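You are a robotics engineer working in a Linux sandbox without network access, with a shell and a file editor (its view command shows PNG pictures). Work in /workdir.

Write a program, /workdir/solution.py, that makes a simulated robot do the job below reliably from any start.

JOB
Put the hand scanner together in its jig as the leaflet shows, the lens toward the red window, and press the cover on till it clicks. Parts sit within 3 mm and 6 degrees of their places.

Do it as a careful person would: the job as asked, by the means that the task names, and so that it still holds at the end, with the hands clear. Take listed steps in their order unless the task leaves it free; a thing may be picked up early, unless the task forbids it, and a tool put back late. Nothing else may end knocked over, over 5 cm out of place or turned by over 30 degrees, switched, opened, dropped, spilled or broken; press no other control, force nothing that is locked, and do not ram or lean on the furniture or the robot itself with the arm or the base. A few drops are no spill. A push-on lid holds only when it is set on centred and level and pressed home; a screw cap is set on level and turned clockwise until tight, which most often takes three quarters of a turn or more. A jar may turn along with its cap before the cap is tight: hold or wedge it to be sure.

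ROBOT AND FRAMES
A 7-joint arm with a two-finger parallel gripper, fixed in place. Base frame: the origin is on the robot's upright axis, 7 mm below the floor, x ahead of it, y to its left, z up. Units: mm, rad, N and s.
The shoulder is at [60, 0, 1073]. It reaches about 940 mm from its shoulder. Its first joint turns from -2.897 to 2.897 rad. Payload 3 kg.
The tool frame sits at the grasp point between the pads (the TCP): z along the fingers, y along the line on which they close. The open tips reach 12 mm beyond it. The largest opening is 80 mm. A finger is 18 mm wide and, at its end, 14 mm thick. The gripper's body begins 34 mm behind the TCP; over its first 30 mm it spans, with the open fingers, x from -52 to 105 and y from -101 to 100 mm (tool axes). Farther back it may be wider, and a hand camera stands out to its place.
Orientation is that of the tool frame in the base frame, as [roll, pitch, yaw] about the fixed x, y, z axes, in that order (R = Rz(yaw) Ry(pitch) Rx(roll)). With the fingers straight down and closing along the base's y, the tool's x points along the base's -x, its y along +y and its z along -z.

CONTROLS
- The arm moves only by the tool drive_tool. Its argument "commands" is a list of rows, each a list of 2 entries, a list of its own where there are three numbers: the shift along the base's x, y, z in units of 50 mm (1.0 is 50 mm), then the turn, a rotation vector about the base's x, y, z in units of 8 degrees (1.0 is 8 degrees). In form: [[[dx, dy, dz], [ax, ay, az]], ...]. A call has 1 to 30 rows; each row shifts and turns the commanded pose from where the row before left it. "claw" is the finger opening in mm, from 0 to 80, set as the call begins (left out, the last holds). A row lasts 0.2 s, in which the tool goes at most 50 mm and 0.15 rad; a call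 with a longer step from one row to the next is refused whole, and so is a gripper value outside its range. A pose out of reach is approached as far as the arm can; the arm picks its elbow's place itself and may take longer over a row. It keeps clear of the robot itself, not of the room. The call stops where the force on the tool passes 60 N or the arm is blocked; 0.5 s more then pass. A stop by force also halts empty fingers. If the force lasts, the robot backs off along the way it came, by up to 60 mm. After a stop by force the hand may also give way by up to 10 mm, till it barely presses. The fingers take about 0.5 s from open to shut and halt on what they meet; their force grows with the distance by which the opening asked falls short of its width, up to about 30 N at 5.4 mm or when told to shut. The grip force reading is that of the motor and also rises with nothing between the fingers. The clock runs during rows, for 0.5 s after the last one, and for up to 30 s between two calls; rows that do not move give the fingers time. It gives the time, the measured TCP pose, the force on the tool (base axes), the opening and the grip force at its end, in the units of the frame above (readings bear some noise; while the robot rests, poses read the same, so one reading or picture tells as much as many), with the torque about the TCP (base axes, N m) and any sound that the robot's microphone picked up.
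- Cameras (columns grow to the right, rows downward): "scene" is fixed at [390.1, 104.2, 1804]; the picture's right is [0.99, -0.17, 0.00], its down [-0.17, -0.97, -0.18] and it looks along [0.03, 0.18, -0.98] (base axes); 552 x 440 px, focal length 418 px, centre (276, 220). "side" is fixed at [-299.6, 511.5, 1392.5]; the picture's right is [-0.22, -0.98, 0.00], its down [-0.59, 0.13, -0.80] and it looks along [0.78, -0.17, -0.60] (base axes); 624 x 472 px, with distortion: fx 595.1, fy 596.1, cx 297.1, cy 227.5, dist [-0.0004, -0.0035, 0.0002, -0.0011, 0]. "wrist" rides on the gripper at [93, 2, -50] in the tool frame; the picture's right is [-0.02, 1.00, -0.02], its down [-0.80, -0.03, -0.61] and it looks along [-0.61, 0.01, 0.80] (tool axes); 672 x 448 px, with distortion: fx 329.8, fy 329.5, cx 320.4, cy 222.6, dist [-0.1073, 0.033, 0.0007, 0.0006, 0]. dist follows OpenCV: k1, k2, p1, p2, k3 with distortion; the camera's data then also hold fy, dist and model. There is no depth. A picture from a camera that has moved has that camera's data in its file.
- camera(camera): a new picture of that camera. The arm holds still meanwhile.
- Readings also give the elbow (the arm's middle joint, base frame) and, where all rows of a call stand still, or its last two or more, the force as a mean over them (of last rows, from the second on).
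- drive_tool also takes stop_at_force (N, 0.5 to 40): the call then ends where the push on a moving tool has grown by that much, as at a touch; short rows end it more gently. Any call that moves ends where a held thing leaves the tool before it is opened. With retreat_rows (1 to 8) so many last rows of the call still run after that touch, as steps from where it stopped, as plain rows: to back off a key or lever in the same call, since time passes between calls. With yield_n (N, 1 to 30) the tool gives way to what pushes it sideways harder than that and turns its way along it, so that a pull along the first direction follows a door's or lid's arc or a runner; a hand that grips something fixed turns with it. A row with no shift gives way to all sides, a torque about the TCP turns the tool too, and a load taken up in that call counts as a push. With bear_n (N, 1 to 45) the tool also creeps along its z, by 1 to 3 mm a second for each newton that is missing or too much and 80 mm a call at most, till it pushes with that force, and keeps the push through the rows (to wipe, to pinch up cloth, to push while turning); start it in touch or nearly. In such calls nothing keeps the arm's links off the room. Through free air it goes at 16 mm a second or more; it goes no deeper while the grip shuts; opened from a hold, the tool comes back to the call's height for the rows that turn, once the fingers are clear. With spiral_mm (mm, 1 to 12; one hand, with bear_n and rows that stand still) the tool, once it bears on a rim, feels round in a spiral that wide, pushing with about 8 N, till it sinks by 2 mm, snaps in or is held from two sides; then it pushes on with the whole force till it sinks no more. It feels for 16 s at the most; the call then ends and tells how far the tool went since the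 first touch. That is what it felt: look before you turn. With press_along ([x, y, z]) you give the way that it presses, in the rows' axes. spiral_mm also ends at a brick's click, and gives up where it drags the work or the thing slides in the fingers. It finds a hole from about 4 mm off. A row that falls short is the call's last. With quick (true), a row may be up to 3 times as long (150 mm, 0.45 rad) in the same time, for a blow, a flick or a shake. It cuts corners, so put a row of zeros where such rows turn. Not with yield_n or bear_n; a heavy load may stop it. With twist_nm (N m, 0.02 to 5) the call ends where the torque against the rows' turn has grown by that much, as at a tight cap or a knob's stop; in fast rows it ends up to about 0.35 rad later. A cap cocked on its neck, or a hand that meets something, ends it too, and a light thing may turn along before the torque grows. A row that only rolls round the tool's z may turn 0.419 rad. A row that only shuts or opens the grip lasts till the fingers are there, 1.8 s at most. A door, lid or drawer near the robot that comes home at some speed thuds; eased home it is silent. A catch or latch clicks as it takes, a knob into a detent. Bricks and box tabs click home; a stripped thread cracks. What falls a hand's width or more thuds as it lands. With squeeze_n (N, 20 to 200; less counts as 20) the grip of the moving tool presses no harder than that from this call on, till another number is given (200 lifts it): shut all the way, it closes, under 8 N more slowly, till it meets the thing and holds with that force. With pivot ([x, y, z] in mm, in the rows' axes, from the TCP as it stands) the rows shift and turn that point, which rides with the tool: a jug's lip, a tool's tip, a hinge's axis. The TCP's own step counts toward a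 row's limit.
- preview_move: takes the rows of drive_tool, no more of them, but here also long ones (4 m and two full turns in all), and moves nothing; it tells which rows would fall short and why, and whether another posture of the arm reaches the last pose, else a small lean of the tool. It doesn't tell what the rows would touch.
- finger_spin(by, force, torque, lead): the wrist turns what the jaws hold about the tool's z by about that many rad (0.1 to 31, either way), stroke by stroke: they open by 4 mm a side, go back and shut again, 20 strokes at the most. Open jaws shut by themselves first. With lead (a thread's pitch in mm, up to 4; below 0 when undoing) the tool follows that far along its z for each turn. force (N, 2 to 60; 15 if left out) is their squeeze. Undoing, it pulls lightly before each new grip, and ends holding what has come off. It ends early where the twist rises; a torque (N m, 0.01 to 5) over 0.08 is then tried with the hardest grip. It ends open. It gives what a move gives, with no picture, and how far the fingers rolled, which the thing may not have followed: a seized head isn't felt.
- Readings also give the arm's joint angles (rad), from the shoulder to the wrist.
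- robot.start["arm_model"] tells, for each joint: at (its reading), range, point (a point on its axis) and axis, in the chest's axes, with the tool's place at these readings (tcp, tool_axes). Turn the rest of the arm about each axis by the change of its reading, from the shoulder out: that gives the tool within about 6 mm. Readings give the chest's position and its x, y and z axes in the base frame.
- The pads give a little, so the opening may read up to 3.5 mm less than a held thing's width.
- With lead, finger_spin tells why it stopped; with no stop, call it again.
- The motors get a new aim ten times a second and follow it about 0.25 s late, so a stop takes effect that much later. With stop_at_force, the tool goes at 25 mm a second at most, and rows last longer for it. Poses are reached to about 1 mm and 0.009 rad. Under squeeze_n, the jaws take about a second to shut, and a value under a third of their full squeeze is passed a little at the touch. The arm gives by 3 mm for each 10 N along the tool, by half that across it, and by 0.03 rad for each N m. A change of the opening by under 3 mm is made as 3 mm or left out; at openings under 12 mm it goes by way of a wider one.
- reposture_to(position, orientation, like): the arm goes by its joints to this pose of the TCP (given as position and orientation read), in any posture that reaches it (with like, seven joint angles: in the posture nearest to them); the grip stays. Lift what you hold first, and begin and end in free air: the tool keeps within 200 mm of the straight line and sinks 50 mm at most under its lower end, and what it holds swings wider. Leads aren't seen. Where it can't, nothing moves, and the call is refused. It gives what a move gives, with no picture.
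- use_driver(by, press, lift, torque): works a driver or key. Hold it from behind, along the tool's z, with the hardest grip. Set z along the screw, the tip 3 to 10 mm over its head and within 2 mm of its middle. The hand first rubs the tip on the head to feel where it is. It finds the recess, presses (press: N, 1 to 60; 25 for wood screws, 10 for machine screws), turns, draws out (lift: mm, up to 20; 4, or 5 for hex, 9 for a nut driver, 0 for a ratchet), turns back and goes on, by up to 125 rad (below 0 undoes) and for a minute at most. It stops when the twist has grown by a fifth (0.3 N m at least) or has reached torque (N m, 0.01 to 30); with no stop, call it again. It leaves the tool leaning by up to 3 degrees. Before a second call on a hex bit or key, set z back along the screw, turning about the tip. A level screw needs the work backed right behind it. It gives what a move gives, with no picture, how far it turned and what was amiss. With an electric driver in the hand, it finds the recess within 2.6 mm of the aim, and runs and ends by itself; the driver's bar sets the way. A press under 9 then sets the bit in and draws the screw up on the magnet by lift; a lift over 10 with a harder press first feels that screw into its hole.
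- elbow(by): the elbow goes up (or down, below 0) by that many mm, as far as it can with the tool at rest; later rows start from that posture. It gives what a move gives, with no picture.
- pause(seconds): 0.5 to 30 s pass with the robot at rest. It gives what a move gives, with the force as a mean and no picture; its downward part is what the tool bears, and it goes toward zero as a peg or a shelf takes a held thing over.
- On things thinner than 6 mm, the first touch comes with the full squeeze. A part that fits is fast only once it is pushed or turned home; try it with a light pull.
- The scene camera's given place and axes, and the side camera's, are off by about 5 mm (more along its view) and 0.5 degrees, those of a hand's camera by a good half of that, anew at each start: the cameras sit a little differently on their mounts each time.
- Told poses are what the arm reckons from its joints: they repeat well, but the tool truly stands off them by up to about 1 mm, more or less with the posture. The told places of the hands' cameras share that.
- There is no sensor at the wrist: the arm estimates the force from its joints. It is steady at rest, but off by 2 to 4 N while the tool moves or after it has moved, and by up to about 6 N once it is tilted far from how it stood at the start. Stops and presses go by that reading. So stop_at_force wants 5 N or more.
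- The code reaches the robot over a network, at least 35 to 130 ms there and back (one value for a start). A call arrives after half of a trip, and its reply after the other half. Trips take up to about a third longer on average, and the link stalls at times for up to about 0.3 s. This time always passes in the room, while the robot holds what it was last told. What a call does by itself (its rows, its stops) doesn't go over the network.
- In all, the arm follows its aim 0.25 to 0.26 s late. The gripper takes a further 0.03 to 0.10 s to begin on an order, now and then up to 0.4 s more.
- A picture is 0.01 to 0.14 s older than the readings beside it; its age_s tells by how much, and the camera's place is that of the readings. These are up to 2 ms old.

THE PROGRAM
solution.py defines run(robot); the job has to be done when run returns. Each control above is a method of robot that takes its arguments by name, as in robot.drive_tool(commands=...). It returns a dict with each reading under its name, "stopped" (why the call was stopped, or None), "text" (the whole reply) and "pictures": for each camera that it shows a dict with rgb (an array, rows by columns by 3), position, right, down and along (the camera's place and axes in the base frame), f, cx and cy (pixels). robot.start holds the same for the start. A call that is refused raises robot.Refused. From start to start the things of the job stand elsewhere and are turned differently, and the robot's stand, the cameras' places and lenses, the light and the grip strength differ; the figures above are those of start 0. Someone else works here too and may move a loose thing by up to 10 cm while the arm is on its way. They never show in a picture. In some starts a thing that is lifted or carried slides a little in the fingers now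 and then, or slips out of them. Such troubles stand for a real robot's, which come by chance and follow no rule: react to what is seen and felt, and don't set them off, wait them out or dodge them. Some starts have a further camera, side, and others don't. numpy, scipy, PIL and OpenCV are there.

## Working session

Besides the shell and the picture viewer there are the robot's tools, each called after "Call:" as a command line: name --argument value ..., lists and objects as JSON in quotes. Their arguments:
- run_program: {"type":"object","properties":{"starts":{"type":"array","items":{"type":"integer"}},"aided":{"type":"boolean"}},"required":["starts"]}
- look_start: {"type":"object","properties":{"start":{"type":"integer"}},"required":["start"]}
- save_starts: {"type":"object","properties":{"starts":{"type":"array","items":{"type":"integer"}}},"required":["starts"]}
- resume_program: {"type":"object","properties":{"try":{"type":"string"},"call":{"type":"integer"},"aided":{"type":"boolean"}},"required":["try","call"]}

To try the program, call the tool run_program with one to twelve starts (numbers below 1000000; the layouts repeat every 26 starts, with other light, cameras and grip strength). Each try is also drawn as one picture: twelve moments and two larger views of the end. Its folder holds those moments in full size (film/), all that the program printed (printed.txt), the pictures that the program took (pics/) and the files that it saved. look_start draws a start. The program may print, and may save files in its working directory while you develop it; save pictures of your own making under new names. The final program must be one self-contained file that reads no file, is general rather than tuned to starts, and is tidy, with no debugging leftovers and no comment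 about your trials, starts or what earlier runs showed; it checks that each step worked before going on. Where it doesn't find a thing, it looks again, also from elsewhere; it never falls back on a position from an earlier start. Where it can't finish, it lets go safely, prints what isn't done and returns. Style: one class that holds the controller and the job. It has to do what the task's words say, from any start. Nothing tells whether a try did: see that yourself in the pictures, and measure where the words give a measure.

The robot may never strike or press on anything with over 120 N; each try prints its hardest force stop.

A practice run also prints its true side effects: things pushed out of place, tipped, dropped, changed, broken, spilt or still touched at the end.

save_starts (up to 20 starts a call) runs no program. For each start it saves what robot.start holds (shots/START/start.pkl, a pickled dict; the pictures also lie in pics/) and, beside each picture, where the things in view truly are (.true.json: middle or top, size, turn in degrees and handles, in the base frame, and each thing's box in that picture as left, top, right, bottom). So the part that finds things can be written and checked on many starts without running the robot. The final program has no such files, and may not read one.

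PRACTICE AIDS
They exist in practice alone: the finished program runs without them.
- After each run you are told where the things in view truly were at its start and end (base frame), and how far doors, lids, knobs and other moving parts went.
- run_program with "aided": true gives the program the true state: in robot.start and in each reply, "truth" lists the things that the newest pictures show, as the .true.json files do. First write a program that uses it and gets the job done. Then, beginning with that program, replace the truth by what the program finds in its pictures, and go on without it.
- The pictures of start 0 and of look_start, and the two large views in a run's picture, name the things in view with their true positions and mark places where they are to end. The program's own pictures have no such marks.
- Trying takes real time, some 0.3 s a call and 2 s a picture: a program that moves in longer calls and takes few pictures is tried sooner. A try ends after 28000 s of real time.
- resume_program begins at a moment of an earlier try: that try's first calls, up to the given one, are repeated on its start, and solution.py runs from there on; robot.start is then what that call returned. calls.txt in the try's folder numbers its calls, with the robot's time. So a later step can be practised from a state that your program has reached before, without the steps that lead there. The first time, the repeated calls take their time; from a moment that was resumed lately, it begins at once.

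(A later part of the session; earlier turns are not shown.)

Call:
run_program --starts '[104,105,106,107,108,109,110,111,112,113,114,115]'

```text
start 104: the program ran to its end; ended at 522 s after 250 calls; force stops 0; side effects: none; picture: runs/031_start104/film.png
truly, at the start (base frame, mm): lower scanner shell middle [388.0, 549.0, 761.0], turned 58.0 degrees; silver scan module middle [321.0, 704.0, 764.0], turned 120.0 degrees; blue battery pack middle [209.0, 621.0, 764.0], turned 11.0 degrees; red scanner window middle [694.0, 178.0, 769.0], turned 50.0 degrees; green circuit board middle [750.0, 72.0, 755.0], turned 87.0 degrees; teal scanner trigger middle [633.0, 170.0, 759.0], turned 177.0 degrees; scanner cover middle [627.0, 303.0, 758.0], turned -38.0 degrees; scanner leaflet middle [617.0, 581.0, 893.0], turned -43.0 degrees
truly, at the end (base frame, mm): lower scanner shell middle [526.0, 430.0, 769.0], turned -43.0 degrees; silver scan module middle [582.0, 452.0, 774.0], turned -44.0 degrees; blue battery pack middle [476.0, 425.0, 775.0], turned 123.0 degrees; red scanner window middle [601.0, 435.0, 775.0], turned -43.0 degrees; green circuit board middle [550.0, 481.0, 781.0], turned -42.0 degrees; teal scanner trigger middle [527.0, 440.0, 776.0], turned -53.0 degrees; scanner cover middle [526.0, 431.0, 788.0], turned -43.0 degrees; scanner leaflet middle [617.0, 581.0, 893.0], turned -43.0 degrees; light switch rocker middle [874.0, 437.0, 1200.0], turned to 7.0 degrees (shut -7.0, open 7.0)
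truly, parts that move: brown order box inner wall turns from 90 (shut) to 0 (open) degrees: -0 at the start, -0 to -0 on the way, -0 at the end; brown order box wall top turns from 90 (shut) to 0 (open) degrees: -0 at the start, -0 to -0 on the way, -0 at the end; brown order box front wall turns from 90 (shut) to 0 (open) degrees: -0 at the start, -0 to -0 on the way, -0 at the end; brown order box left front ear turns from 90 (shut) to 0 (open) degrees: -0 at the start, -0 to -0 on the way, -0 at the end; brown order box right front ear turns from 90 (shut) to 0 (open) degrees: -0 at the start, -0 to -0 on the way, -0 at the end; light switch rocker turns from -7 (shut) to 7 (open) degrees: 7 at the start, 7 to 7 on the way, 7 at the end
Trouble: the trigger is not where it was.
Done: the scanner is together.

start 105: the program ran to its end; ended at 529 s after 264 calls; force stops 0; side effects: none; picture: runs/031_start105/film.png
truly, at the start (base frame, mm): lower scanner shell middle [501.0, 381.0, 750.0], turned -47.0 degrees; silver scan module middle [49.0, 628.0, 753.0], turned 83.0 degrees; blue battery pack middle [261.0, 788.0, 753.0], turned -75.0 degrees; red scanner window middle [543.0, 252.0, 758.0], turned 64.0 degrees; green circuit board middle [660.0, 462.0, 742.0], turned -97.0 degrees; teal scanner trigger middle [704.0, 271.0, 747.0], turned 54.0 degrees; scanner cover middle [185.0, 618.0, 746.0], turned -136.0 degrees
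truly, at the end (base frame, mm): lower scanner shell middle [362.0, 498.0, 758.0], turned -41.0 degrees; silver scan module middle [427.0, 526.0, 764.0], turned -42.0 degrees; blue battery pack middle [304.0, 489.0, 765.0], turned 126.0 degrees; red scanner window middle [449.0, 507.0, 766.0], turned 138.0 degrees; green circuit board middle [389.0, 558.0, 772.0], turned -41.0 degrees; teal scanner trigger middle [362.0, 509.0, 766.0], turned -56.0 degrees; scanner cover middle [362.0, 498.0, 781.0], turned -41.0 degrees; scanner leaflet middle [475.0, 650.0, 872.0], turned -41.0 degrees; light switch rocker middle [709.0, 517.0, 1186.0], turned to 7.0 degrees (shut -7.0, open 7.0)
truly, parts that move: brown order box inner wall turns from 90 (shut) to 0 (open) degrees: -0 at the start, -0 to -0 on the way, -0 at the end; brown order box wall top turns from 90 (shut) to 0 (open) degrees: -0 at the start, -0 to -0 on the way, -0 at the end; brown order box front wall turns from 90 (shut) to 0 (open) degrees: -0 at the start, -0 to -0 on the way, -0 at the end; brown order box left front ear turns from 90 (shut) to 0 (open) degrees: -0 at the start, -0 to -0 on the way, -0 at the end; light switch rocker turns from -7 (shut) to 7 (open) degrees: 7 at the start, 7 to 7 on the way, 7 at the end; brown order box right front ear turns from 90 (shut) to 0 (open) degrees: -0 at the start, -0 to -0 on the way, -0 at the end
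Done: the scanner is together.

start 106: the program ran to its end; ended at 588 s after 253 calls; force stops 0; side effects: none; picture: runs/031_start106/film.png
truly, at the start (base frame, mm): lower scanner shell middle [406.0, 509.0, 752.0], turned 35.0 degrees; silver scan module middle [297.0, 622.0, 755.0], turned -92.0 degrees; blue battery pack middle [375.0, 725.0, 755.0], turned 33.0 degrees; red scanner window middle [589.0, 65.0, 760.0], turned 24.0 degrees; green circuit board middle [670.0, 68.0, 745.0], turned 70.0 degrees; teal scanner trigger middle [761.0, 93.0, 749.0], turned 174.0 degrees; scanner cover middle [582.0, 191.0, 749.0], turned 97.0 degrees
truly, at the end (base frame, mm): lower scanner shell middle [490.0, 357.0, 760.0], turned -58.0 degrees; silver scan module middle [555.0, 364.0, 766.0], turned -58.0 degrees; blue battery pack middle [436.0, 365.0, 766.0], turned -72.0 degrees; red scanner window middle [569.0, 340.0, 767.0], turned -58.0 degrees; green circuit board middle [530.0, 403.0, 773.0], turned -58.0 degrees; teal scanner trigger middle [493.0, 366.0, 768.0], turned -72.0 degrees; scanner cover middle [490.0, 357.0, 781.0], turned -58.0 degrees; scanner leaflet middle [644.0, 455.0, 887.0], turned -58.0 degrees; light switch rocker middle [827.0, 275.0, 1190.0], turned to 7.0 degrees (shut -7.0, open 7.0)
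truly, parts that move: brown order box inner wall turns from 90 (shut) to 0 (open) degrees: -0 at the start, -0 to -0 on the way, -0 at the end; brown order box wall top turns from 90 (shut) to 0 (open) degrees: -0 at the start, -0 to -0 on the way, -0 at the end; brown order box front wall turns from 90 (shut) to 0 (open) degrees: -0 at the start, -0 to -0 on the way, -0 at the end; brown order box left front ear turns from 90 (shut) to 0 (open) degrees: -0 at the start, -0 to -0 on the way, -0 at the end; light switch rocker turns from -7 (shut) to 7 (open) degrees: 7 at the start, 7 to 7 on the way, 7 at the end; brown order box left side turns from 90 (shut) to 0 (open) degrees: 0 at the start, 0 to 0 on the way, 0 at the end
Trouble: the shell is not where it was.
Done: the scanner is together.

start 107: the program ran to its end; ended at 497 s after 242 calls; force stops 0; side effects: none; picture: runs/031_start107/film.png
truly, at the start (base frame, mm): lower scanner shell middle [654.0, 342.0, 755.0], turned 100.0 degrees; silver scan module middle [769.0, 206.0, 758.0], turned 46.0 degrees; blue battery pack middle [438.0, 768.0, 758.0], turned -63.0 degrees; red scanner window middle [661.0, 211.0, 763.0], turned 50.0 degrees; green circuit board middle [762.0, 140.0, 748.0], turned 148.0 degrees; teal scanner trigger middle [266.0, 676.0, 752.0], turned 131.0 degrees; scanner cover middle [348.0, 575.0, 752.0], turned -109.0 degrees; scanner leaflet middle [654.0, 582.0, 892.0], turned -47.0 degrees
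truly, at the end (base frame, mm): lower scanner shell middle [513.0, 467.0, 763.0], turned -46.0 degrees; silver scan module middle [575.0, 488.0, 769.0], turned -46.0 degrees; blue battery pack middle [459.0, 464.0, 769.0], turned 120.0 degrees; red scanner window middle [594.0, 468.0, 770.0], turned -46.0 degrees; green circuit board middle [541.0, 521.0, 776.0], turned -48.0 degrees; teal scanner trigger middle [514.0, 478.0, 770.0], turned -59.0 degrees; scanner cover middle [513.0, 467.0, 784.0], turned -46.0 degrees; scanner leaflet middle [654.0, 582.0, 892.0], turned -47.0 degrees
truly, parts that move: brown order box inner wall turns from 90 (shut) to 0 (open) degrees: -0 at the start, -0 to -0 on the way, -0 at the end; brown order box wall top turns from 90 (shut) to 0 (open) degrees: -0 at the start, -0 to -0 on the way, -0 at the end; brown order box front wall turns from 90 (shut) to 0 (open) degrees: -0 at the start, -0 to -0 on the way, -0 at the end; brown order box left front ear turns from 90 (shut) to 0 (open) degrees: -0 at the start, -0 to -0 on the way, -0 at the end; brown order box right front ear turns from 90 (shut) to 0 (open) degrees: -0 at the start, -0 to -0 on the way, -0 at the end; brown order box left side turns from 90 (shut) to 0 (open) degrees: 0 at the start, 0 to 0 on the way, 0 at the end
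Done: the scanner is together.

start 108: the program ran to its end; ended at 566 s after 275 calls; force stops 0; side effects: none; picture: runs/031_start108/film.png
truly, at the start (base frame, mm): lower scanner shell middle [367.0, 605.0, 761.0], turned 44.0 degrees; silver scan module middle [384.0, 784.0, 764.0], turned -169.0 degrees; blue battery pack middle [780.0, 298.0, 764.0], turned 1.0 degrees; red scanner window middle [586.0, 174.0, 769.0], turned 50.0 degrees; green circuit board middle [694.0, 231.0, 755.0], turned -92.0 degrees; teal scanner trigger middle [302.0, 756.0, 759.0], turned 97.0 degrees; scanner cover middle [530.0, 289.0, 758.0], turned -64.0 degrees
truly, at the end (base frame, mm): lower scanner shell middle [456.0, 449.0, 769.0], turned -53.0 degrees; silver scan module middle [517.0, 460.0, 774.0], turned -53.0 degrees; blue battery pack middle [406.0, 452.0, 775.0], turned 113.0 degrees; red scanner window middle [532.0, 440.0, 775.0], turned -53.0 degrees; green circuit board middle [491.0, 494.0, 781.0], turned -51.0 degrees; teal scanner trigger middle [459.0, 458.0, 776.0], turned -66.0 degrees; scanner cover middle [456.0, 449.0, 788.0], turned -53.0 degrees; scanner leaflet middle [610.0, 541.0, 897.0], turned -52.0 degrees; light switch rocker middle [800.0, 395.0, 1200.0], turned to 7.0 degrees (shut -7.0, open 7.0)
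truly, parts that move: brown order box inner wall turns from 90 (shut) to 0 (open) degrees: -0 at the start, -0 to -0 on the way, -0 at the end; brown order box wall top turns from 90 (shut) to 0 (open) degrees: -0 at the start, -0 to -0 on the way, -0 at the end; brown order box front wall turns from 90 (shut) to 0 (open) degrees: -0 at the start, -0 to -0 on the way, -0 at the end; brown order box left front ear turns from 90 (shut) to 0 (open) degrees: -0 at the start, -0 to -0 on the way, -0 at the end; brown order box right front ear turns from 90 (shut) to 0 (open) degrees: -0 at the start, -0 to -0 on the way, -0 at the end; light switch rocker turns from -7 (shut) to 7 (open) degrees: 7 at the start, 7 to 7 on the way, 7 at the end
Done: the scanner is together.

start 109: the program ran to its end; ended at 496 s after 237 calls; force stops 0; side effects: none; picture: runs/031_start109/film.png
truly, at the start (base frame, mm): lower scanner shell middle [154.0, 627.0, 761.0], turned -39.0 degrees; silver scan module middle [655.0, 399.0, 764.0], turned -1.0 degrees; blue battery pack middle [108.0, 788.0, 765.0], turned -92.0 degrees; red scanner window middle [496.0, 293.0, 769.0], turned 56.0 degrees; green circuit board middle [638.0, 335.0, 754.0], turned 150.0 degrees; teal scanner trigger middle [37.0, 716.0, 758.0], turned 136.0 degrees; scanner cover middle [424.0, 396.0, 758.0], turned -179.0 degrees; scanner leaflet middle [421.0, 669.0, 884.0], turned -37.0 degrees
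truly, at the end (base frame, mm): lower scanner shell middle [311.0, 522.0, 769.0], turned -37.0 degrees; silver scan module middle [371.0, 553.0, 775.0], turned -37.0 degrees; blue battery pack middle [257.0, 510.0, 776.0], turned 129.0 degrees; red scanner window middle [393.0, 536.0, 776.0], turned 143.0 degrees; green circuit board middle [333.0, 581.0, 783.0], turned -37.0 degrees; teal scanner trigger middle [311.0, 532.0, 777.0], turned -52.0 degrees; scanner cover middle [311.0, 522.0, 791.0], turned -37.0 degrees; scanner leaflet middle [421.0, 669.0, 884.0], turned -37.0 degrees; light switch rocker middle [657.0, 566.0, 1198.0], turned to 7.0 degrees (shut -7.0, open 7.0)
truly, parts that move: brown order box inner wall turns from 90 (shut) to 0 (open) degrees: -0 at the start, -0 to -0 on the way, -0 at the end; brown order box wall top turns from 90 (shut) to 0 (open) degrees: -0 at the start, -0 to -0 on the way, -0 at the end; brown order box front wall turns from 90 (shut) to 0 (open) degrees: -0 at the start, -0 to -0 on the way, -0 at the end; brown order box left front ear turns from 90 (shut) to 0 (open) degrees: -0 at the start, -0 to -0 on the way, -0 at the end; light switch rocker turns from -7 (shut) to 7 (open) degrees: 7 at the start, 7 to 7 on the way, 7 at the end; brown order box left side turns from 90 (shut) to 0 (open) degrees: 0 at the start, 0 to 0 on the way, 0 at the end
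Done: the scanner is together.

start 110: the program ran to its end; ended at 523 s after 255 calls; force stops 0; side effects: none; picture: runs/031_start110/film.png
truly, at the start (base frame, mm): lower scanner shell middle [283.0, 566.0, 755.0], turned 15.0 degrees; silver scan module middle [62.0, 700.0, 758.0], turned -129.0 degrees; blue battery pack middle [170.0, 650.0, 758.0], turned 96.0 degrees; red scanner window middle [650.0, 298.0, 763.0], turned 66.0 degrees; green circuit board middle [635.0, 257.0, 748.0], turned 170.0 degrees; teal scanner trigger middle [785.0, 497.0, 753.0], turned -90.0 degrees; scanner cover middle [541.0, 411.0, 752.0], turned -29.0 degrees; red end stop middle [-198.0, 530.0, 781.0], turned 57.0 degrees; steel roller middle [-154.0, 614.0, 766.0], turned -122.0 degrees; blue brake roller middle [-118.0, 671.0, 766.0], turned -122.0 degrees; steel roller middle [-83.0, 726.0, 766.0], turned 58.0 degrees; steel roller middle [-46.0, 784.0, 766.0], turned -122.0 degrees
truly, at the end (base frame, mm): lower scanner shell middle [422.0, 512.0, 763.0], turned -32.0 degrees; silver scan module middle [476.0, 545.0, 768.0], turned -32.0 degrees; blue battery pack middle [373.0, 497.0, 769.0], turned -47.0 degrees; red scanner window middle [498.0, 531.0, 769.0], turned -32.0 degrees; green circuit board middle [437.0, 569.0, 775.0], turned -32.0 degrees; teal scanner trigger middle [421.0, 522.0, 770.0], turned -45.0 degrees; scanner cover middle [422.0, 512.0, 783.0], turned -32.0 degrees; scanner leaflet middle [569.0, 630.0, 878.0], turned -35.0 degrees
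truly, parts that move: brown order box inner wall turns from 90 (shut) to 0 (open) degrees: -0 at the start, -0 to -0 on the way, -0 at the end; brown order box wall top turns from 90 (shut) to 0 (open) degrees: -0 at the start, -0 to -0 on the way, -0 at the end; brown order box front wall turns from 90 (shut) to 0 (open) degrees: -0 at the start, -0 to -0 on the way, -0 at the end; brown order box left front ear turns from 90 (shut) to 0 (open) degrees: -0 at the start, -0 to -0 on the way, -0 at the end; light switch rocker turns from -7 (shut) to 7 (open) degrees: 7 at the start, 7 to 7 on the way, 7 at the end; brown order box right front ear turns from 90 (shut) to 0 (open) degrees: -0 at the start, -0 to -0 on the way, -0 at the end
Done: the scanner is together.

start 111: the program ran to its end; ended at 372 s after 185 calls; force stops 0; side effects: none; picture: runs/031_start111/film.png
truly, at the start (base frame, mm): lower scanner shell middle [300.0, 422.0, 760.0], turned -64.0 degrees; silver scan module middle [373.0, 233.0, 770.0], turned 71.0 degrees; blue battery pack middle [232.0, 583.0, 763.0], turned 108.0 degrees; red scanner window middle [516.0, 28.0, 767.0], turned 35.0 degrees; green circuit board middle [699.0, 185.0, 752.0], turned -143.0 degrees; teal scanner trigger middle [304.0, 621.0, 757.0], turned -169.0 degrees; scanner cover middle [487.0, 195.0, 756.0], turned -46.0 degrees; blue brake roller middle [-42.0, 647.0, 768.0], turned 36.0 degrees; steel roller middle [-91.0, 611.0, 768.0], turned 36.0 degrees; steel roller middle [7.0, 683.0, 768.0], turned 36.0 degrees
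truly, at the end (base frame, mm): lower scanner shell middle [400.0, 300.0, 767.0], turned -54.0 degrees; silver scan module middle [463.0, 312.0, 773.0], turned -54.0 degrees; blue battery pack middle [232.0, 583.0, 763.0], turned 108.0 degrees; red scanner window middle [479.0, 290.0, 774.0], turned 127.0 degrees; green circuit board middle [436.0, 348.0, 780.0], turned -54.0 degrees; teal scanner trigger middle [304.0, 621.0, 757.0], turned -169.0 degrees; scanner cover middle [487.0, 195.0, 756.0], turned -46.0 degrees; scanner leaflet middle [543.0, 432.0, 885.0], turned -54.0 degrees; steel roller middle [57.0, 720.0, 768.0], turned -144.0 degrees; steel roller middle [7.0, 683.0, 768.0], turned 36.0 degrees; blue brake roller middle [-42.0, 647.0, 768.0], turned 36.0 degrees
truly, parts that move: brown order box inner wall turns from 90 (shut) to 0 (open) degrees: -0 at the start, -0 to -0 on the way, -0 at the end; brown order box wall top turns from 90 (shut) to 0 (open) degrees: -0 at the start, -0 to -0 on the way, -0 at the end; brown order box front wall turns from 90 (shut) to 0 (open) degrees: -0 at the start, -0 to -0 on the way, -0 at the end; brown order box left front ear turns from 90 (shut) to 0 (open) degrees: -0 at the start, -0 to -0 on the way, -0 at the end; brown order box right front ear turns from 90 (shut) to 0 (open) degrees: -0 at the start, -0 to -0 on the way, -0 at the end; light switch rocker turns from -7 (shut) to 7 (open) degrees: 7 at the start, 7 to 7 on the way, 7 at the end
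Trouble: the arm did not get where it was sent (out of reach).
Trouble: the arm did not get where it was sent (out of reach).
Trouble: the arm did not get where it was sent (out of reach).
Trouble: the arm did not get where it was sent (out of reach).
Trouble: the arm did not get where it was sent (out of reach).
Trouble: the arm did not get where it was sent (out of reach).
Trouble: the arm did not get where it was sent (out of reach).
Trouble: the arm did not get where it was sent (out of reach).
Trouble: the arm did not get where it was sent (out of reach).
Trouble: the arm did not get where it was sent (out of reach).
Trouble: the arm did not get where it was sent (out of reach).
Trouble: the arm did not get where it was sent (out of reach).
Trouble: the arm did not get where it was sent (out of reach).
Trouble: the arm did not get where it was sent (out of reach).
Trouble: the arm did not get where it was sent (out of reach).
Trouble: the arm did not get where it was sent (out of reach).
Not done: battery, trigger, cover not home.

start 112: the program ran to its end; ended at 546 s after 257 calls; force stops 0; side effects: none; picture: runs/031_start112/film.png
truly, at the start (base frame, mm): lower scanner shell middle [376.0, 536.0, 760.0], turned -27.0 degrees; silver scan module middle [382.0, 790.0, 762.0], turned -25.0 degrees; blue battery pack middle [249.0, 665.0, 763.0], turned -30.0 degrees; red scanner window middle [639.0, 181.0, 767.0], turned 30.0 degrees; green circuit board middle [772.0, 155.0, 753.0], turned 32.0 degrees; teal scanner trigger middle [792.0, 265.0, 757.0], turned 134.0 degrees; scanner cover middle [566.0, 313.0, 757.0], turned -40.0 degrees; shoelace pack middle [711.0, -21.0, 755.0], turned -9.0 degrees; scanner leaflet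 middle [614.0, 574.0, 897.0], turned -49.0 degrees
truly, at the end (base frame, mm): lower scanner shell middle [483.0, 445.0, 767.0], turned -48.0 degrees; silver scan module middle [542.0, 463.0, 773.0], turned -47.0 degrees; blue battery pack middle [432.0, 444.0, 773.0], turned -61.0 degrees; red scanner window middle [560.0, 444.0, 774.0], turned -48.0 degrees; green circuit board middle [513.0, 495.0, 779.0], turned -48.0 degrees; teal scanner trigger middle [484.0, 455.0, 775.0], turned -61.0 degrees; scanner cover middle [483.0, 445.0, 787.0], turned -48.0 degrees; scanner leaflet middle [614.0, 574.0, 897.0], turned -49.0 degrees; light switch rocker middle [831.0, 425.0, 1198.0], turned to 7.0 degrees (shut -7.0, open 7.0)
truly, parts that move: brown order box inner wall turns from 90 (shut) to 0 (open) degrees: -0 at the start, -0 to -0 on the way, -0 at the end; brown order box wall top turns from 90 (shut) to 0 (open) degrees: -0 at the start, -0 to -0 on the way, -0 at the end; brown order box front wall turns from 90 (shut) to 0 (open) degrees: -0 at the start, -0 to -0 on the way, -0 at the end; brown order box left front ear turns from 90 (shut) to 0 (open) degrees: -0 at the start, -0 to -0 on the way, -0 at the end; brown order box right front ear turns from 90 (shut) to 0 (open) degrees: -0 at the start, -0 to -0 on the way, -0 at the end; light switch rocker turns from -7 (shut) to 7 (open) degrees: 7 at the start, 7 to 7 on the way, 7 at the end; brown order box left side turns from 90 (shut) to 0 (open) degrees: 0 at the start, 0 to 0 on the way, 0 at the end
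Done: the scanner is together.

start 113: the program ran to its end; ended at 604 s after 304 calls; force stops 0; side effects: none; picture: runs/031_start113/film.png
truly, at the start (base frame, mm): lower scanner shell middle [709.0, 478.0, 751.0], turned 112.0 degrees; silver scan module middle [463.0, 397.0, 754.0], turned 42.0 degrees; blue battery pack middle [151.0, 793.0, 754.0], turned 58.0 degrees; red scanner window middle [560.0, 318.0, 759.0], turned 36.0 degrees; green circuit board middle [357.0, 583.0, 752.0], turned -76.0 degrees; teal scanner trigger middle [4.0, 722.0, 748.0], turned 4.0 degrees; scanner cover middle [182.0, 635.0, 748.0], turned 46.0 degrees; button tin middle [559.0, 23.0, 745.0], turned -63.0 degrees; shoelace pack middle [674.0, 104.0, 745.0], turned 43.0 degrees
truly, at the end (base frame, mm): lower scanner shell middle [346.0, 555.0, 759.0], turned -36.0 degrees; silver scan module middle [404.0, 586.0, 765.0], turned -36.0 degrees; blue battery pack middle [293.0, 542.0, 765.0], turned -49.0 degrees; red scanner window middle [426.0, 570.0, 766.0], turned 144.0 degrees; green circuit board middle [366.0, 613.0, 772.0], turned -36.0 degrees; teal scanner trigger middle [345.0, 565.0, 767.0], turned -50.0 degrees; scanner cover middle [346.0, 555.0, 780.0], turned -36.0 degrees; scanner leaflet middle [440.0, 706.0, 879.0], turned -35.0 degrees; light switch rocker middle [690.0, 606.0, 1189.0], turned to 7.0 degrees (shut -7.0, open 7.0)
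truly, parts that move: brown order box inner wall turns from 90 (shut) to 0 (open) degrees: -0 at the start, -0 to -0 on the way, -0 at the end; brown order box wall top turns from 90 (shut) to 0 (open) degrees: -0 at the start, -0 to -0 on the way, -0 at the end; brown order box front wall turns from 90 (shut) to 0 (open) degrees: -0 at the start, -0 to -0 on the way, -0 at the end; brown order box left front ear turns from 90 (shut) to 0 (open) degrees: -0 at the start, -0 to -0 on the way, -0 at the end; brown order box right front ear turns from 90 (shut) to 0 (open) degrees: -0 at the start, -0 to -0 on the way, -0 at the end; light switch rocker turns from -7 (shut) to 7 (open) degrees: 7 at the start, 7 to 7 on the way, 7 at the end
Trouble: the window slipped out of the fingers.
Trouble: the battery slipped out of the fingers.
Done: the scanner is together.

start 114: the program ran to its end; ended at 501 s after 240 calls; force stops 0; side effects: none; picture: runs/031_start114/film.png
truly, at the start (base frame, mm): lower scanner shell middle [338.0, 529.0, 758.0], turned 164.0 degrees; silver scan module middle [787.0, 170.0, 761.0], turned 172.0 degrees; blue battery pack middle [230.0, 638.0, 762.0], turned 32.0 degrees; red scanner window middle [659.0, 185.0, 767.0], turned 48.0 degrees; green circuit board middle [715.0, 74.0, 751.0], turned 137.0 degrees; teal scanner trigger middle [241.0, 724.0, 755.0], turned -33.0 degrees; scanner cover middle [603.0, 283.0, 755.0], turned 130.0 degrees; button tin middle [664.0, -163.0, 752.0], turned -73.0 degrees; shoelace pack middle [795.0, -41.0, 752.0], turned 17.0 degrees
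truly, at the end (base frame, mm): lower scanner shell middle [495.0, 421.0, 767.0], turned -42.0 degrees; silver scan module middle [560.0, 447.0, 773.0], turned -42.0 degrees; blue battery pack middle [438.0, 414.0, 773.0], turned -56.0 degrees; red scanner window middle [581.0, 427.0, 774.0], turned 137.0 degrees; green circuit board middle [523.0, 480.0, 780.0], turned -42.0 degrees; teal scanner trigger middle [496.0, 432.0, 775.0], turned -56.0 degrees; scanner cover middle [495.0, 421.0, 789.0], turned -42.0 degrees; scanner leaflet middle [627.0, 550.0, 892.0], turned -44.0 degrees
truly, parts that move: brown order box inner wall turns from 90 (shut) to 0 (open) degrees: -0 at the start, -0 to -0 on the way, -0 at the end; brown order box wall top turns from 90 (shut) to 0 (open) degrees: -0 at the start, -0 to -0 on the way, -0 at the end; brown order box front wall turns from 90 (shut) to 0 (open) degrees: -0 at the start, -0 to -0 on the way, -0 at the end; brown order box left front ear turns from 90 (shut) to 0 (open) degrees: -0 at the start, -0 to -0 on the way, -0 at the end; brown order box right front ear turns from 90 (shut) to 0 (open) degrees: -0 at the start, -0 to -0 on the way, -0 at the end; brown order box left side turns from 90 (shut) to 0 (open) degrees: 0 at the start, 0 to 0 on the way, 0 at the end
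Done: the scanner is together.

start 115: the program ran to its end; ended at 401 s after 201 calls; force stops 0; side effects: none; picture: runs/031_start115/film.png
truly, at the start (base frame, mm): lower scanner shell middle [572.0, 201.0, 753.0], turned -53.0 degrees; silver scan module middle [749.0, 227.0, 756.0], turned -70.0 degrees; blue battery pack middle [357.0, 657.0, 756.0], turned -30.0 degrees; red scanner window middle [642.0, 109.0, 761.0], turned 45.0 degrees; green circuit board middle [783.0, 291.0, 745.0], turned 89.0 degrees; teal scanner trigger middle [221.0, 664.0, 750.0], turned -175.0 degrees; scanner cover middle [313.0, 495.0, 750.0], turned 57.0 degrees; button tin middle [630.0, -183.0, 747.0], turned -68.0 degrees; shoelace pack middle [777.0, 0.0, 759.0], turned -5.0 degrees
truly, at the end (base frame, mm): lower scanner shell middle [456.0, 359.0, 761.0], turned -41.0 degrees; silver scan module middle [519.0, 386.0, 767.0], turned -41.0 degrees; blue battery pack middle [479.0, 327.0, 755.0], turned -30.0 degrees; red scanner window middle [540.0, 366.0, 768.0], turned 139.0 degrees; green circuit board middle [482.0, 416.0, 774.0], turned -42.0 degrees; teal scanner trigger middle [221.0, 664.0, 750.0], turned -175.0 degrees; scanner cover middle [313.0, 495.0, 750.0], turned 57.0 degrees; scanner leaflet middle [575.0, 498.0, 887.0], turned -41.0 degrees; shoelace pack middle [777.0, 0.0, 759.0], turned -5.0 degrees
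truly, parts that move: brown order box inner wall turns from 90 (shut) to 0 (open) degrees: -0 at the start, -0 to -0 on the way, -0 at the end; brown order box wall top turns from 90 (shut) to 0 (open) degrees: -0 at the start, -0 to -0 on the way, -0 at the end; brown order box front wall turns from 90 (shut) to 0 (open) degrees: -0 at the start, -0 to -0 on the way, -0 at the end; brown order box left front ear turns from 90 (shut) to 0 (open) degrees: -0 at the start, -0 to -0 on the way, -0 at the end; brown order box right front ear turns from 90 (shut) to 0 (open) degrees: -0 at the start, -0 to -0 on the way, -0 at the end
Trouble: the arm did not get where it was sent (out of reach).
Trouble: the arm did not get where it was sent (out of reach).
Trouble: the arm did not get where it was sent (out of reach).
Trouble: the arm did not get where it was sent (out of reach).
Trouble: the arm did not get where it was sent (out of reach).
Trouble: the arm did not get where it was sent (out of reach).
Trouble: the arm did not get where it was sent (out of reach).
Trouble: the arm did not get where it was sent (out of reach).
Trouble: the arm did not get where it was sent (out of reach).
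Trouble: the arm did not get where it was sent (out of reach).
Trouble: the arm did not get where it was sent (out of reach).
Trouble: the arm did not get where it was sent (out of reach).
Trouble: the arm did not get where it was sent (out of reach).
Trouble: the arm did not get where it was sent (out of reach).
Trouble: the arm did not get where it was sent (out of reach).
Trouble: the arm did not get where it was sent (out of reach).
Trouble: the arm did not get where it was sent (out of reach).
Not done: battery, trigger, cover not home.
```

```bash
cd /workdir; ls runs/031_start111; head -c 600 runs/031_start111/calls.txt; echo; for s in 111 115; do grep -n "" runs/031_start$s/calls.txt | sed -n '146,176p' | cut -c1-110 | tail -28; done
```

```text
calls.txt
film
film.png
pics
printed.txt
solution.py
1 2.6 s drive_tool
2 2.7 s camera
3 5.9 s drive_tool
4 6.0 s camera
5 8.2 s drive_tool
6 8.3 s camera
7 12.8 s drive_tool
8 12.9 s camera
9 15.1 s drive_tool
10 15.2 s camera
11 17.2 s drive_tool
12 17.3 s camera
13 19.7 s drive_tool
14 19.8 s camera
15 23.2 s drive_tool
16 23.3 s camera
17 29.1 s drive_tool
18 29.2 s camera
19 35.8 s drive_tool
20 36.6 s drive_tool
21 36.7 s camera
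22 40.7 s drive_tool
23 40.8 s camera
24 77.4 s drive_tool
25 78.2 s drive_tool
26 80.6 s drive_tool
27 81.8 s drive_tool
28 85.1 s drive_tool
29 85.2 s camera
30 86.9 s drive_tool
31 87.0 s camera
32 88.4 s drive_
149:149 315.8 s drive_tool
150:150 318.2 s drive_tool
151:151 318.3 s camera
152:152 322.6 s drive_tool
153:153 322.7 s camera
154:154 326.0 s drive_tool
155:155 326.8 s drive_tool
156:156 328.3 s drive_tool
157:157 329.1 s drive_tool
158:158 330.8 s drive_tool
159:159 331.6 s drive_tool
160:160 333.2 s drive_tool
161:161 334.1 s drive_tool
162:162 336.0 s drive_tool
163:163 336.8 s drive_tool
164:164 338.8 s drive_tool
165:165 339.6 s drive_tool
166:166 341.7 s drive_tool
167:167 342.5 s drive_tool
168:168 344.5 s drive_tool
169:169 345.3 s drive_tool
170:170 347.6 s drive_tool
171:171 348.4 s drive_tool
172:172 350.9 s drive_tool
173:173 351.7 s drive_tool
174:174 354.2 s drive_tool
175:175 355.0 s drive_tool
176:176 357.4 s drive_tool
149:149 312.8 s camera
150:150 317.0 s drive_tool
151:151 317.1 s camera
152:152 326.9 s drive_tool
153:153 326.9 s camera
154:154 328.6 s drive_tool
155:155 328.6 s camera
156:156 330.0 s drive_tool
157:157 332.3 s drive_tool
158:158 332.4 s camera
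159:159 333.9 s drive_tool
160:160 335.8 s drive_tool
161:161 335.9 s camera
162:162 350.8 s drive_tool
163:163 358.2 s drive_tool
164:164 361.8 s drive_tool
165:165 363.5 s drive_tool
166:166 364.5 s drive_tool
167:167 366.3 s drive_tool
168:168 370.8 s drive_tool
169:169 372.1 s drive_tool
170:170 374.1 s drive_tool
171:171 375.1 s drive_tool
172:172 376.6 s drive_tool
173:173 377.3 s drive_tool
174:174 378.3 s drive_tool
175:175 379.1 s drive_tool
176:176 380.1 s drive_tool
```

View /workdir/runs/031_start115/film.png

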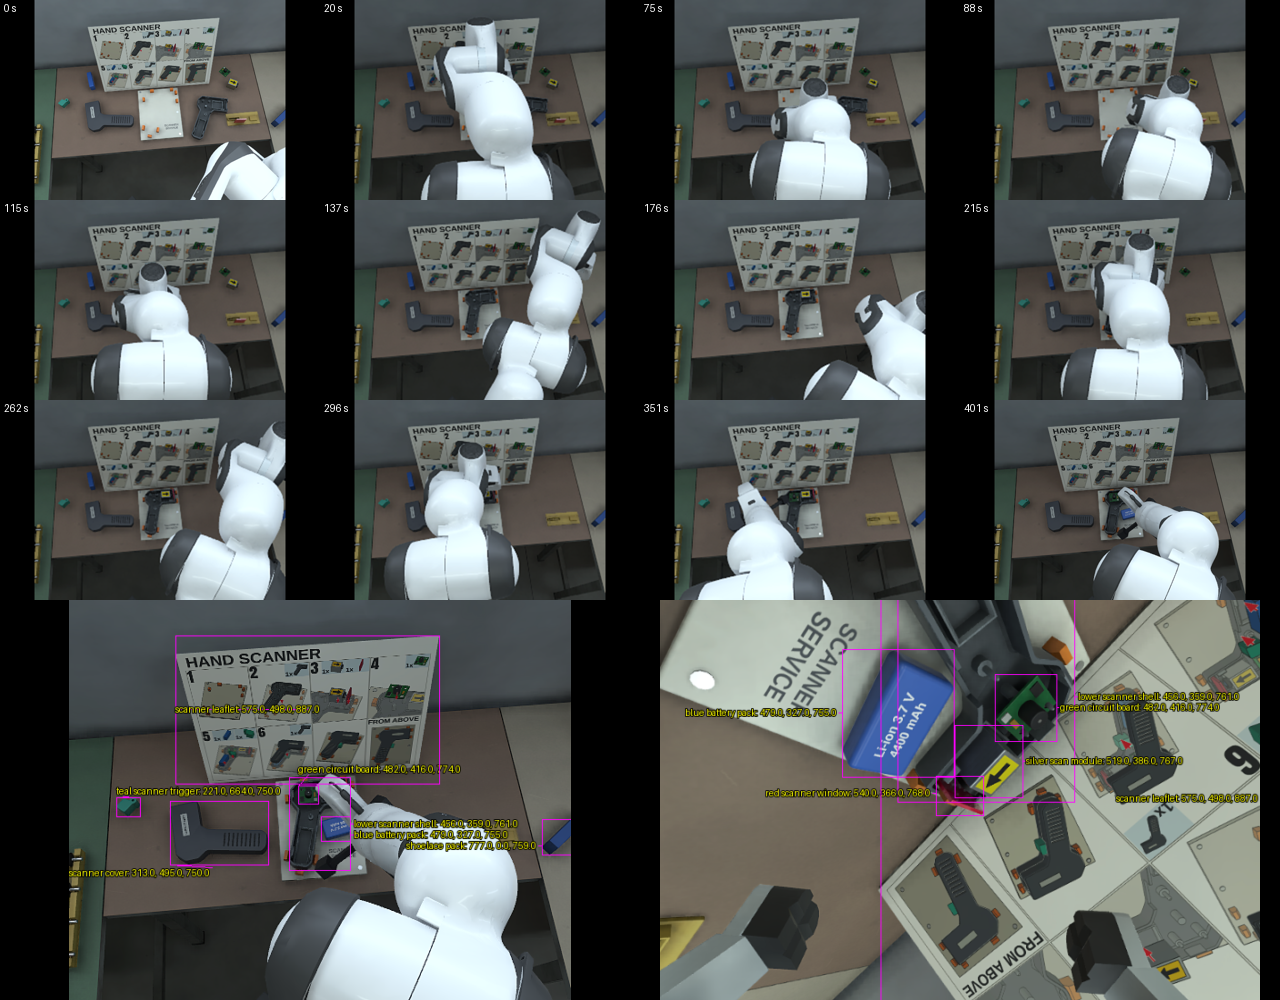

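```bash
cd /workdir; cat > solution.py <<'E'
def run(robot):
    s=robot.start
    print(s['joint angles'], s['position'], s['orientation'], [l for l in s['text'].split('\n') if 'reach' in l or 'allow' in l])
E
```

```text
(no output)
```

Call:
resume_program --try "031_start115" --call 162

```text
start 115: the program ran to its end; ended at 351 s after 0 calls; force stops 0; side effects: scan battery is still touched; picture: runs/032_start115/film.png
truly, at the start (base frame, mm): lower scanner shell middle [572.0, 201.0, 753.0], turned -53.0 degrees; silver scan module middle [749.0, 227.0, 756.0], turned -70.0 degrees; blue battery pack middle [357.0, 657.0, 756.0], turned -30.0 degrees; red scanner window middle [642.0, 109.0, 761.0], turned 45.0 degrees; green circuit board middle [783.0, 291.0, 745.0], turned 89.0 degrees; teal scanner trigger middle [221.0, 664.0, 750.0], turned -175.0 degrees; scanner cover middle [313.0, 495.0, 750.0], turned 57.0 degrees; button tin middle [630.0, -183.0, 747.0], turned -68.0 degrees; shoelace pack middle [777.0, 0.0, 759.0], turned -5.0 degrees
truly, at the end (base frame, mm): lower scanner shell middle [456.0, 359.0, 761.0], turned -41.0 degrees; silver scan module middle [519.0, 385.0, 767.0], turned -41.0 degrees; blue battery pack middle [345.0, 466.0, 859.0], turned -106.0 degrees; red scanner window middle [540.0, 366.0, 768.0], turned 139.0 degrees; green circuit board middle [482.0, 416.0, 774.0], turned -42.0 degrees; teal scanner trigger middle [221.0, 664.0, 750.0], turned -175.0 degrees; scanner cover middle [313.0, 495.0, 750.0], turned 57.0 degrees; scanner leaflet middle [575.0, 498.0, 887.0], turned -41.0 degrees; steel roller middle [27.0, 692.0, 760.0], turned 49.0 degrees; steel roller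 middle [-11.0, 648.0, 760.0], turned -131.0 degrees; blue brake roller middle [-51.0, 602.0, 760.0], turned 49.0 degrees; steel roller middle [-90.0, 558.0, 760.0], turned -131.0 degrees
truly, parts that move: brown order box inner wall turns from 90 (shut) to 0 (open) degrees: -0 at the start, -0 to -0 on the way, -0 at the end; brown order box wall top turns from 90 (shut) to 0 (open) degrees: -0 at the start, -0 to -0 on the way, -0 at the end; brown order box front wall turns from 90 (shut) to 0 (open) degrees: -0 at the start, -0 to -0 on the way, -0 at the end; brown order box left front ear turns from 90 (shut) to 0 (open) degrees: -0 at the start, -0 to -0 on the way, -0 at the end; brown order box right front ear turns from 90 (shut) to 0 (open) degrees: -0 at the start, -0 to -0 on the way, -0 at the end
[1.26, 0.305, -0.396, 2.618, -0.606, -0.508, -1.271] [325.0, 447.4, 890.4] [-2.468, -0.047, -0.326] ["joints allow a turn about the tool's z of: [4.887, -2.618]"]
```

Call:
resume_program --try "031_start115" --call 163

```text
start 115: the program ran to its end; ended at 358 s after 0 calls; force stops 0; side effects: scan battery is still touched; picture: runs/033_start115/film.png
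truly, at the start (base frame, mm): lower scanner shell middle [572.0, 201.0, 753.0], turned -53.0 degrees; silver scan module middle [749.0, 227.0, 756.0], turned -70.0 degrees; blue battery pack middle [357.0, 657.0, 756.0], turned -30.0 degrees; red scanner window middle [642.0, 109.0, 761.0], turned 45.0 degrees; green circuit board middle [783.0, 291.0, 745.0], turned 89.0 degrees; teal scanner trigger middle [221.0, 664.0, 750.0], turned -175.0 degrees; scanner cover middle [313.0, 495.0, 750.0], turned 57.0 degrees; button tin middle [630.0, -183.0, 747.0], turned -68.0 degrees; shoelace pack middle [777.0, 0.0, 759.0], turned -5.0 degrees
truly, at the end (base frame, mm): lower scanner shell middle [456.0, 359.0, 761.0], turned -41.0 degrees; silver scan module middle [519.0, 385.0, 767.0], turned -41.0 degrees; blue battery pack middle [437.0, 365.0, 828.0], turned 151.0 degrees; red scanner window middle [540.0, 366.0, 768.0], turned 139.0 degrees; green circuit board middle [482.0, 416.0, 774.0], turned -42.0 degrees; teal scanner trigger middle [221.0, 664.0, 750.0], turned -175.0 degrees; scanner cover middle [313.0, 495.0, 750.0], turned 57.0 degrees; scanner leaflet middle [575.0, 498.0, 887.0], turned -41.0 degrees
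[0.11, 0.494, 0.267, 2.335, -1.527, -0.459, 0.965] [439.2, 347.6, 865.7] [2.814, 0.602, -2.279] ["joints allow a turn about the tool's z of: [1.047, -4.538]"]
```

Call:
resume_program --try "031_start111" --call 154

```text
start 111: the program ran to its end; ended at 326 s after 0 calls; force stops 0; side effects: none; picture: runs/034_start111/film.png
truly, at the start (base frame, mm): lower scanner shell middle [300.0, 422.0, 760.0], turned -64.0 degrees; silver scan module middle [373.0, 233.0, 770.0], turned 71.0 degrees; blue battery pack middle [232.0, 583.0, 763.0], turned 108.0 degrees; red scanner window middle [516.0, 28.0, 767.0], turned 35.0 degrees; green circuit board middle [699.0, 185.0, 752.0], turned -143.0 degrees; teal scanner trigger middle [304.0, 621.0, 757.0], turned -169.0 degrees; scanner cover middle [487.0, 195.0, 756.0], turned -46.0 degrees; blue brake roller middle [-42.0, 647.0, 768.0], turned 36.0 degrees; steel roller middle [-91.0, 611.0, 768.0], turned 36.0 degrees; steel roller middle [7.0, 683.0, 768.0], turned 36.0 degrees
truly, at the end (base frame, mm): lower scanner shell middle [400.0, 300.0, 767.0], turned -54.0 degrees; silver scan module middle [463.0, 312.0, 773.0], turned -54.0 degrees; blue battery pack middle [232.0, 583.0, 763.0], turned 108.0 degrees; red scanner window middle [479.0, 290.0, 774.0], turned 127.0 degrees; green circuit board middle [436.0, 348.0, 780.0], turned -54.0 degrees; teal scanner trigger middle [304.0, 621.0, 757.0], turned -169.0 degrees; scanner cover middle [487.0, 195.0, 756.0], turned -46.0 degrees; scanner leaflet middle [543.0, 432.0, 885.0], turned -54.0 degrees; steel roller middle [57.0, 720.0, 768.0], turned -144.0 degrees; steel roller middle [7.0, 683.0, 768.0], turned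 36.0 degrees; blue brake roller middle [-42.0, 647.0, 768.0], turned 36.0 degrees
truly, parts that move: brown order box inner wall turns from 90 (shut) to 0 (open) degrees: -0 at the start, -0 to -0 on the way, -0 at the end; brown order box wall top turns from 90 (shut) to 0 (open) degrees: -0 at the start, -0 to -0 on the way, -0 at the end; brown order box front wall turns from 90 (shut) to 0 (open) degrees: -0 at the start, -0 to -0 on the way, -0 at the end; brown order box left front ear turns from 90 (shut) to 0 (open) degrees: -0 at the start, -0 to -0 on the way, -0 at the end; brown order box right front ear turns from 90 (shut) to 0 (open) degrees: -0 at the start, -0 to -0 on the way, -0 at the end; light switch rocker turns from -7 (shut) to 7 (open) degrees: 7 at the start, 7 to 7 on the way, 7 at the end
[2.857, -1.478, -1.56, 2.142, -1.484, 1.515, 0.998] [329.8, 469.9, 888.6] [3.126, 0.005, -2.286] ['out of reach, approached as far as the arm can: row 9 (row 9: joint 1 at its end (1 is at the shoulder); short by 23.0 mm and 0.07 rad)', "joints allow a turn about the tool's z of: [1.047, -4.538]"]
```

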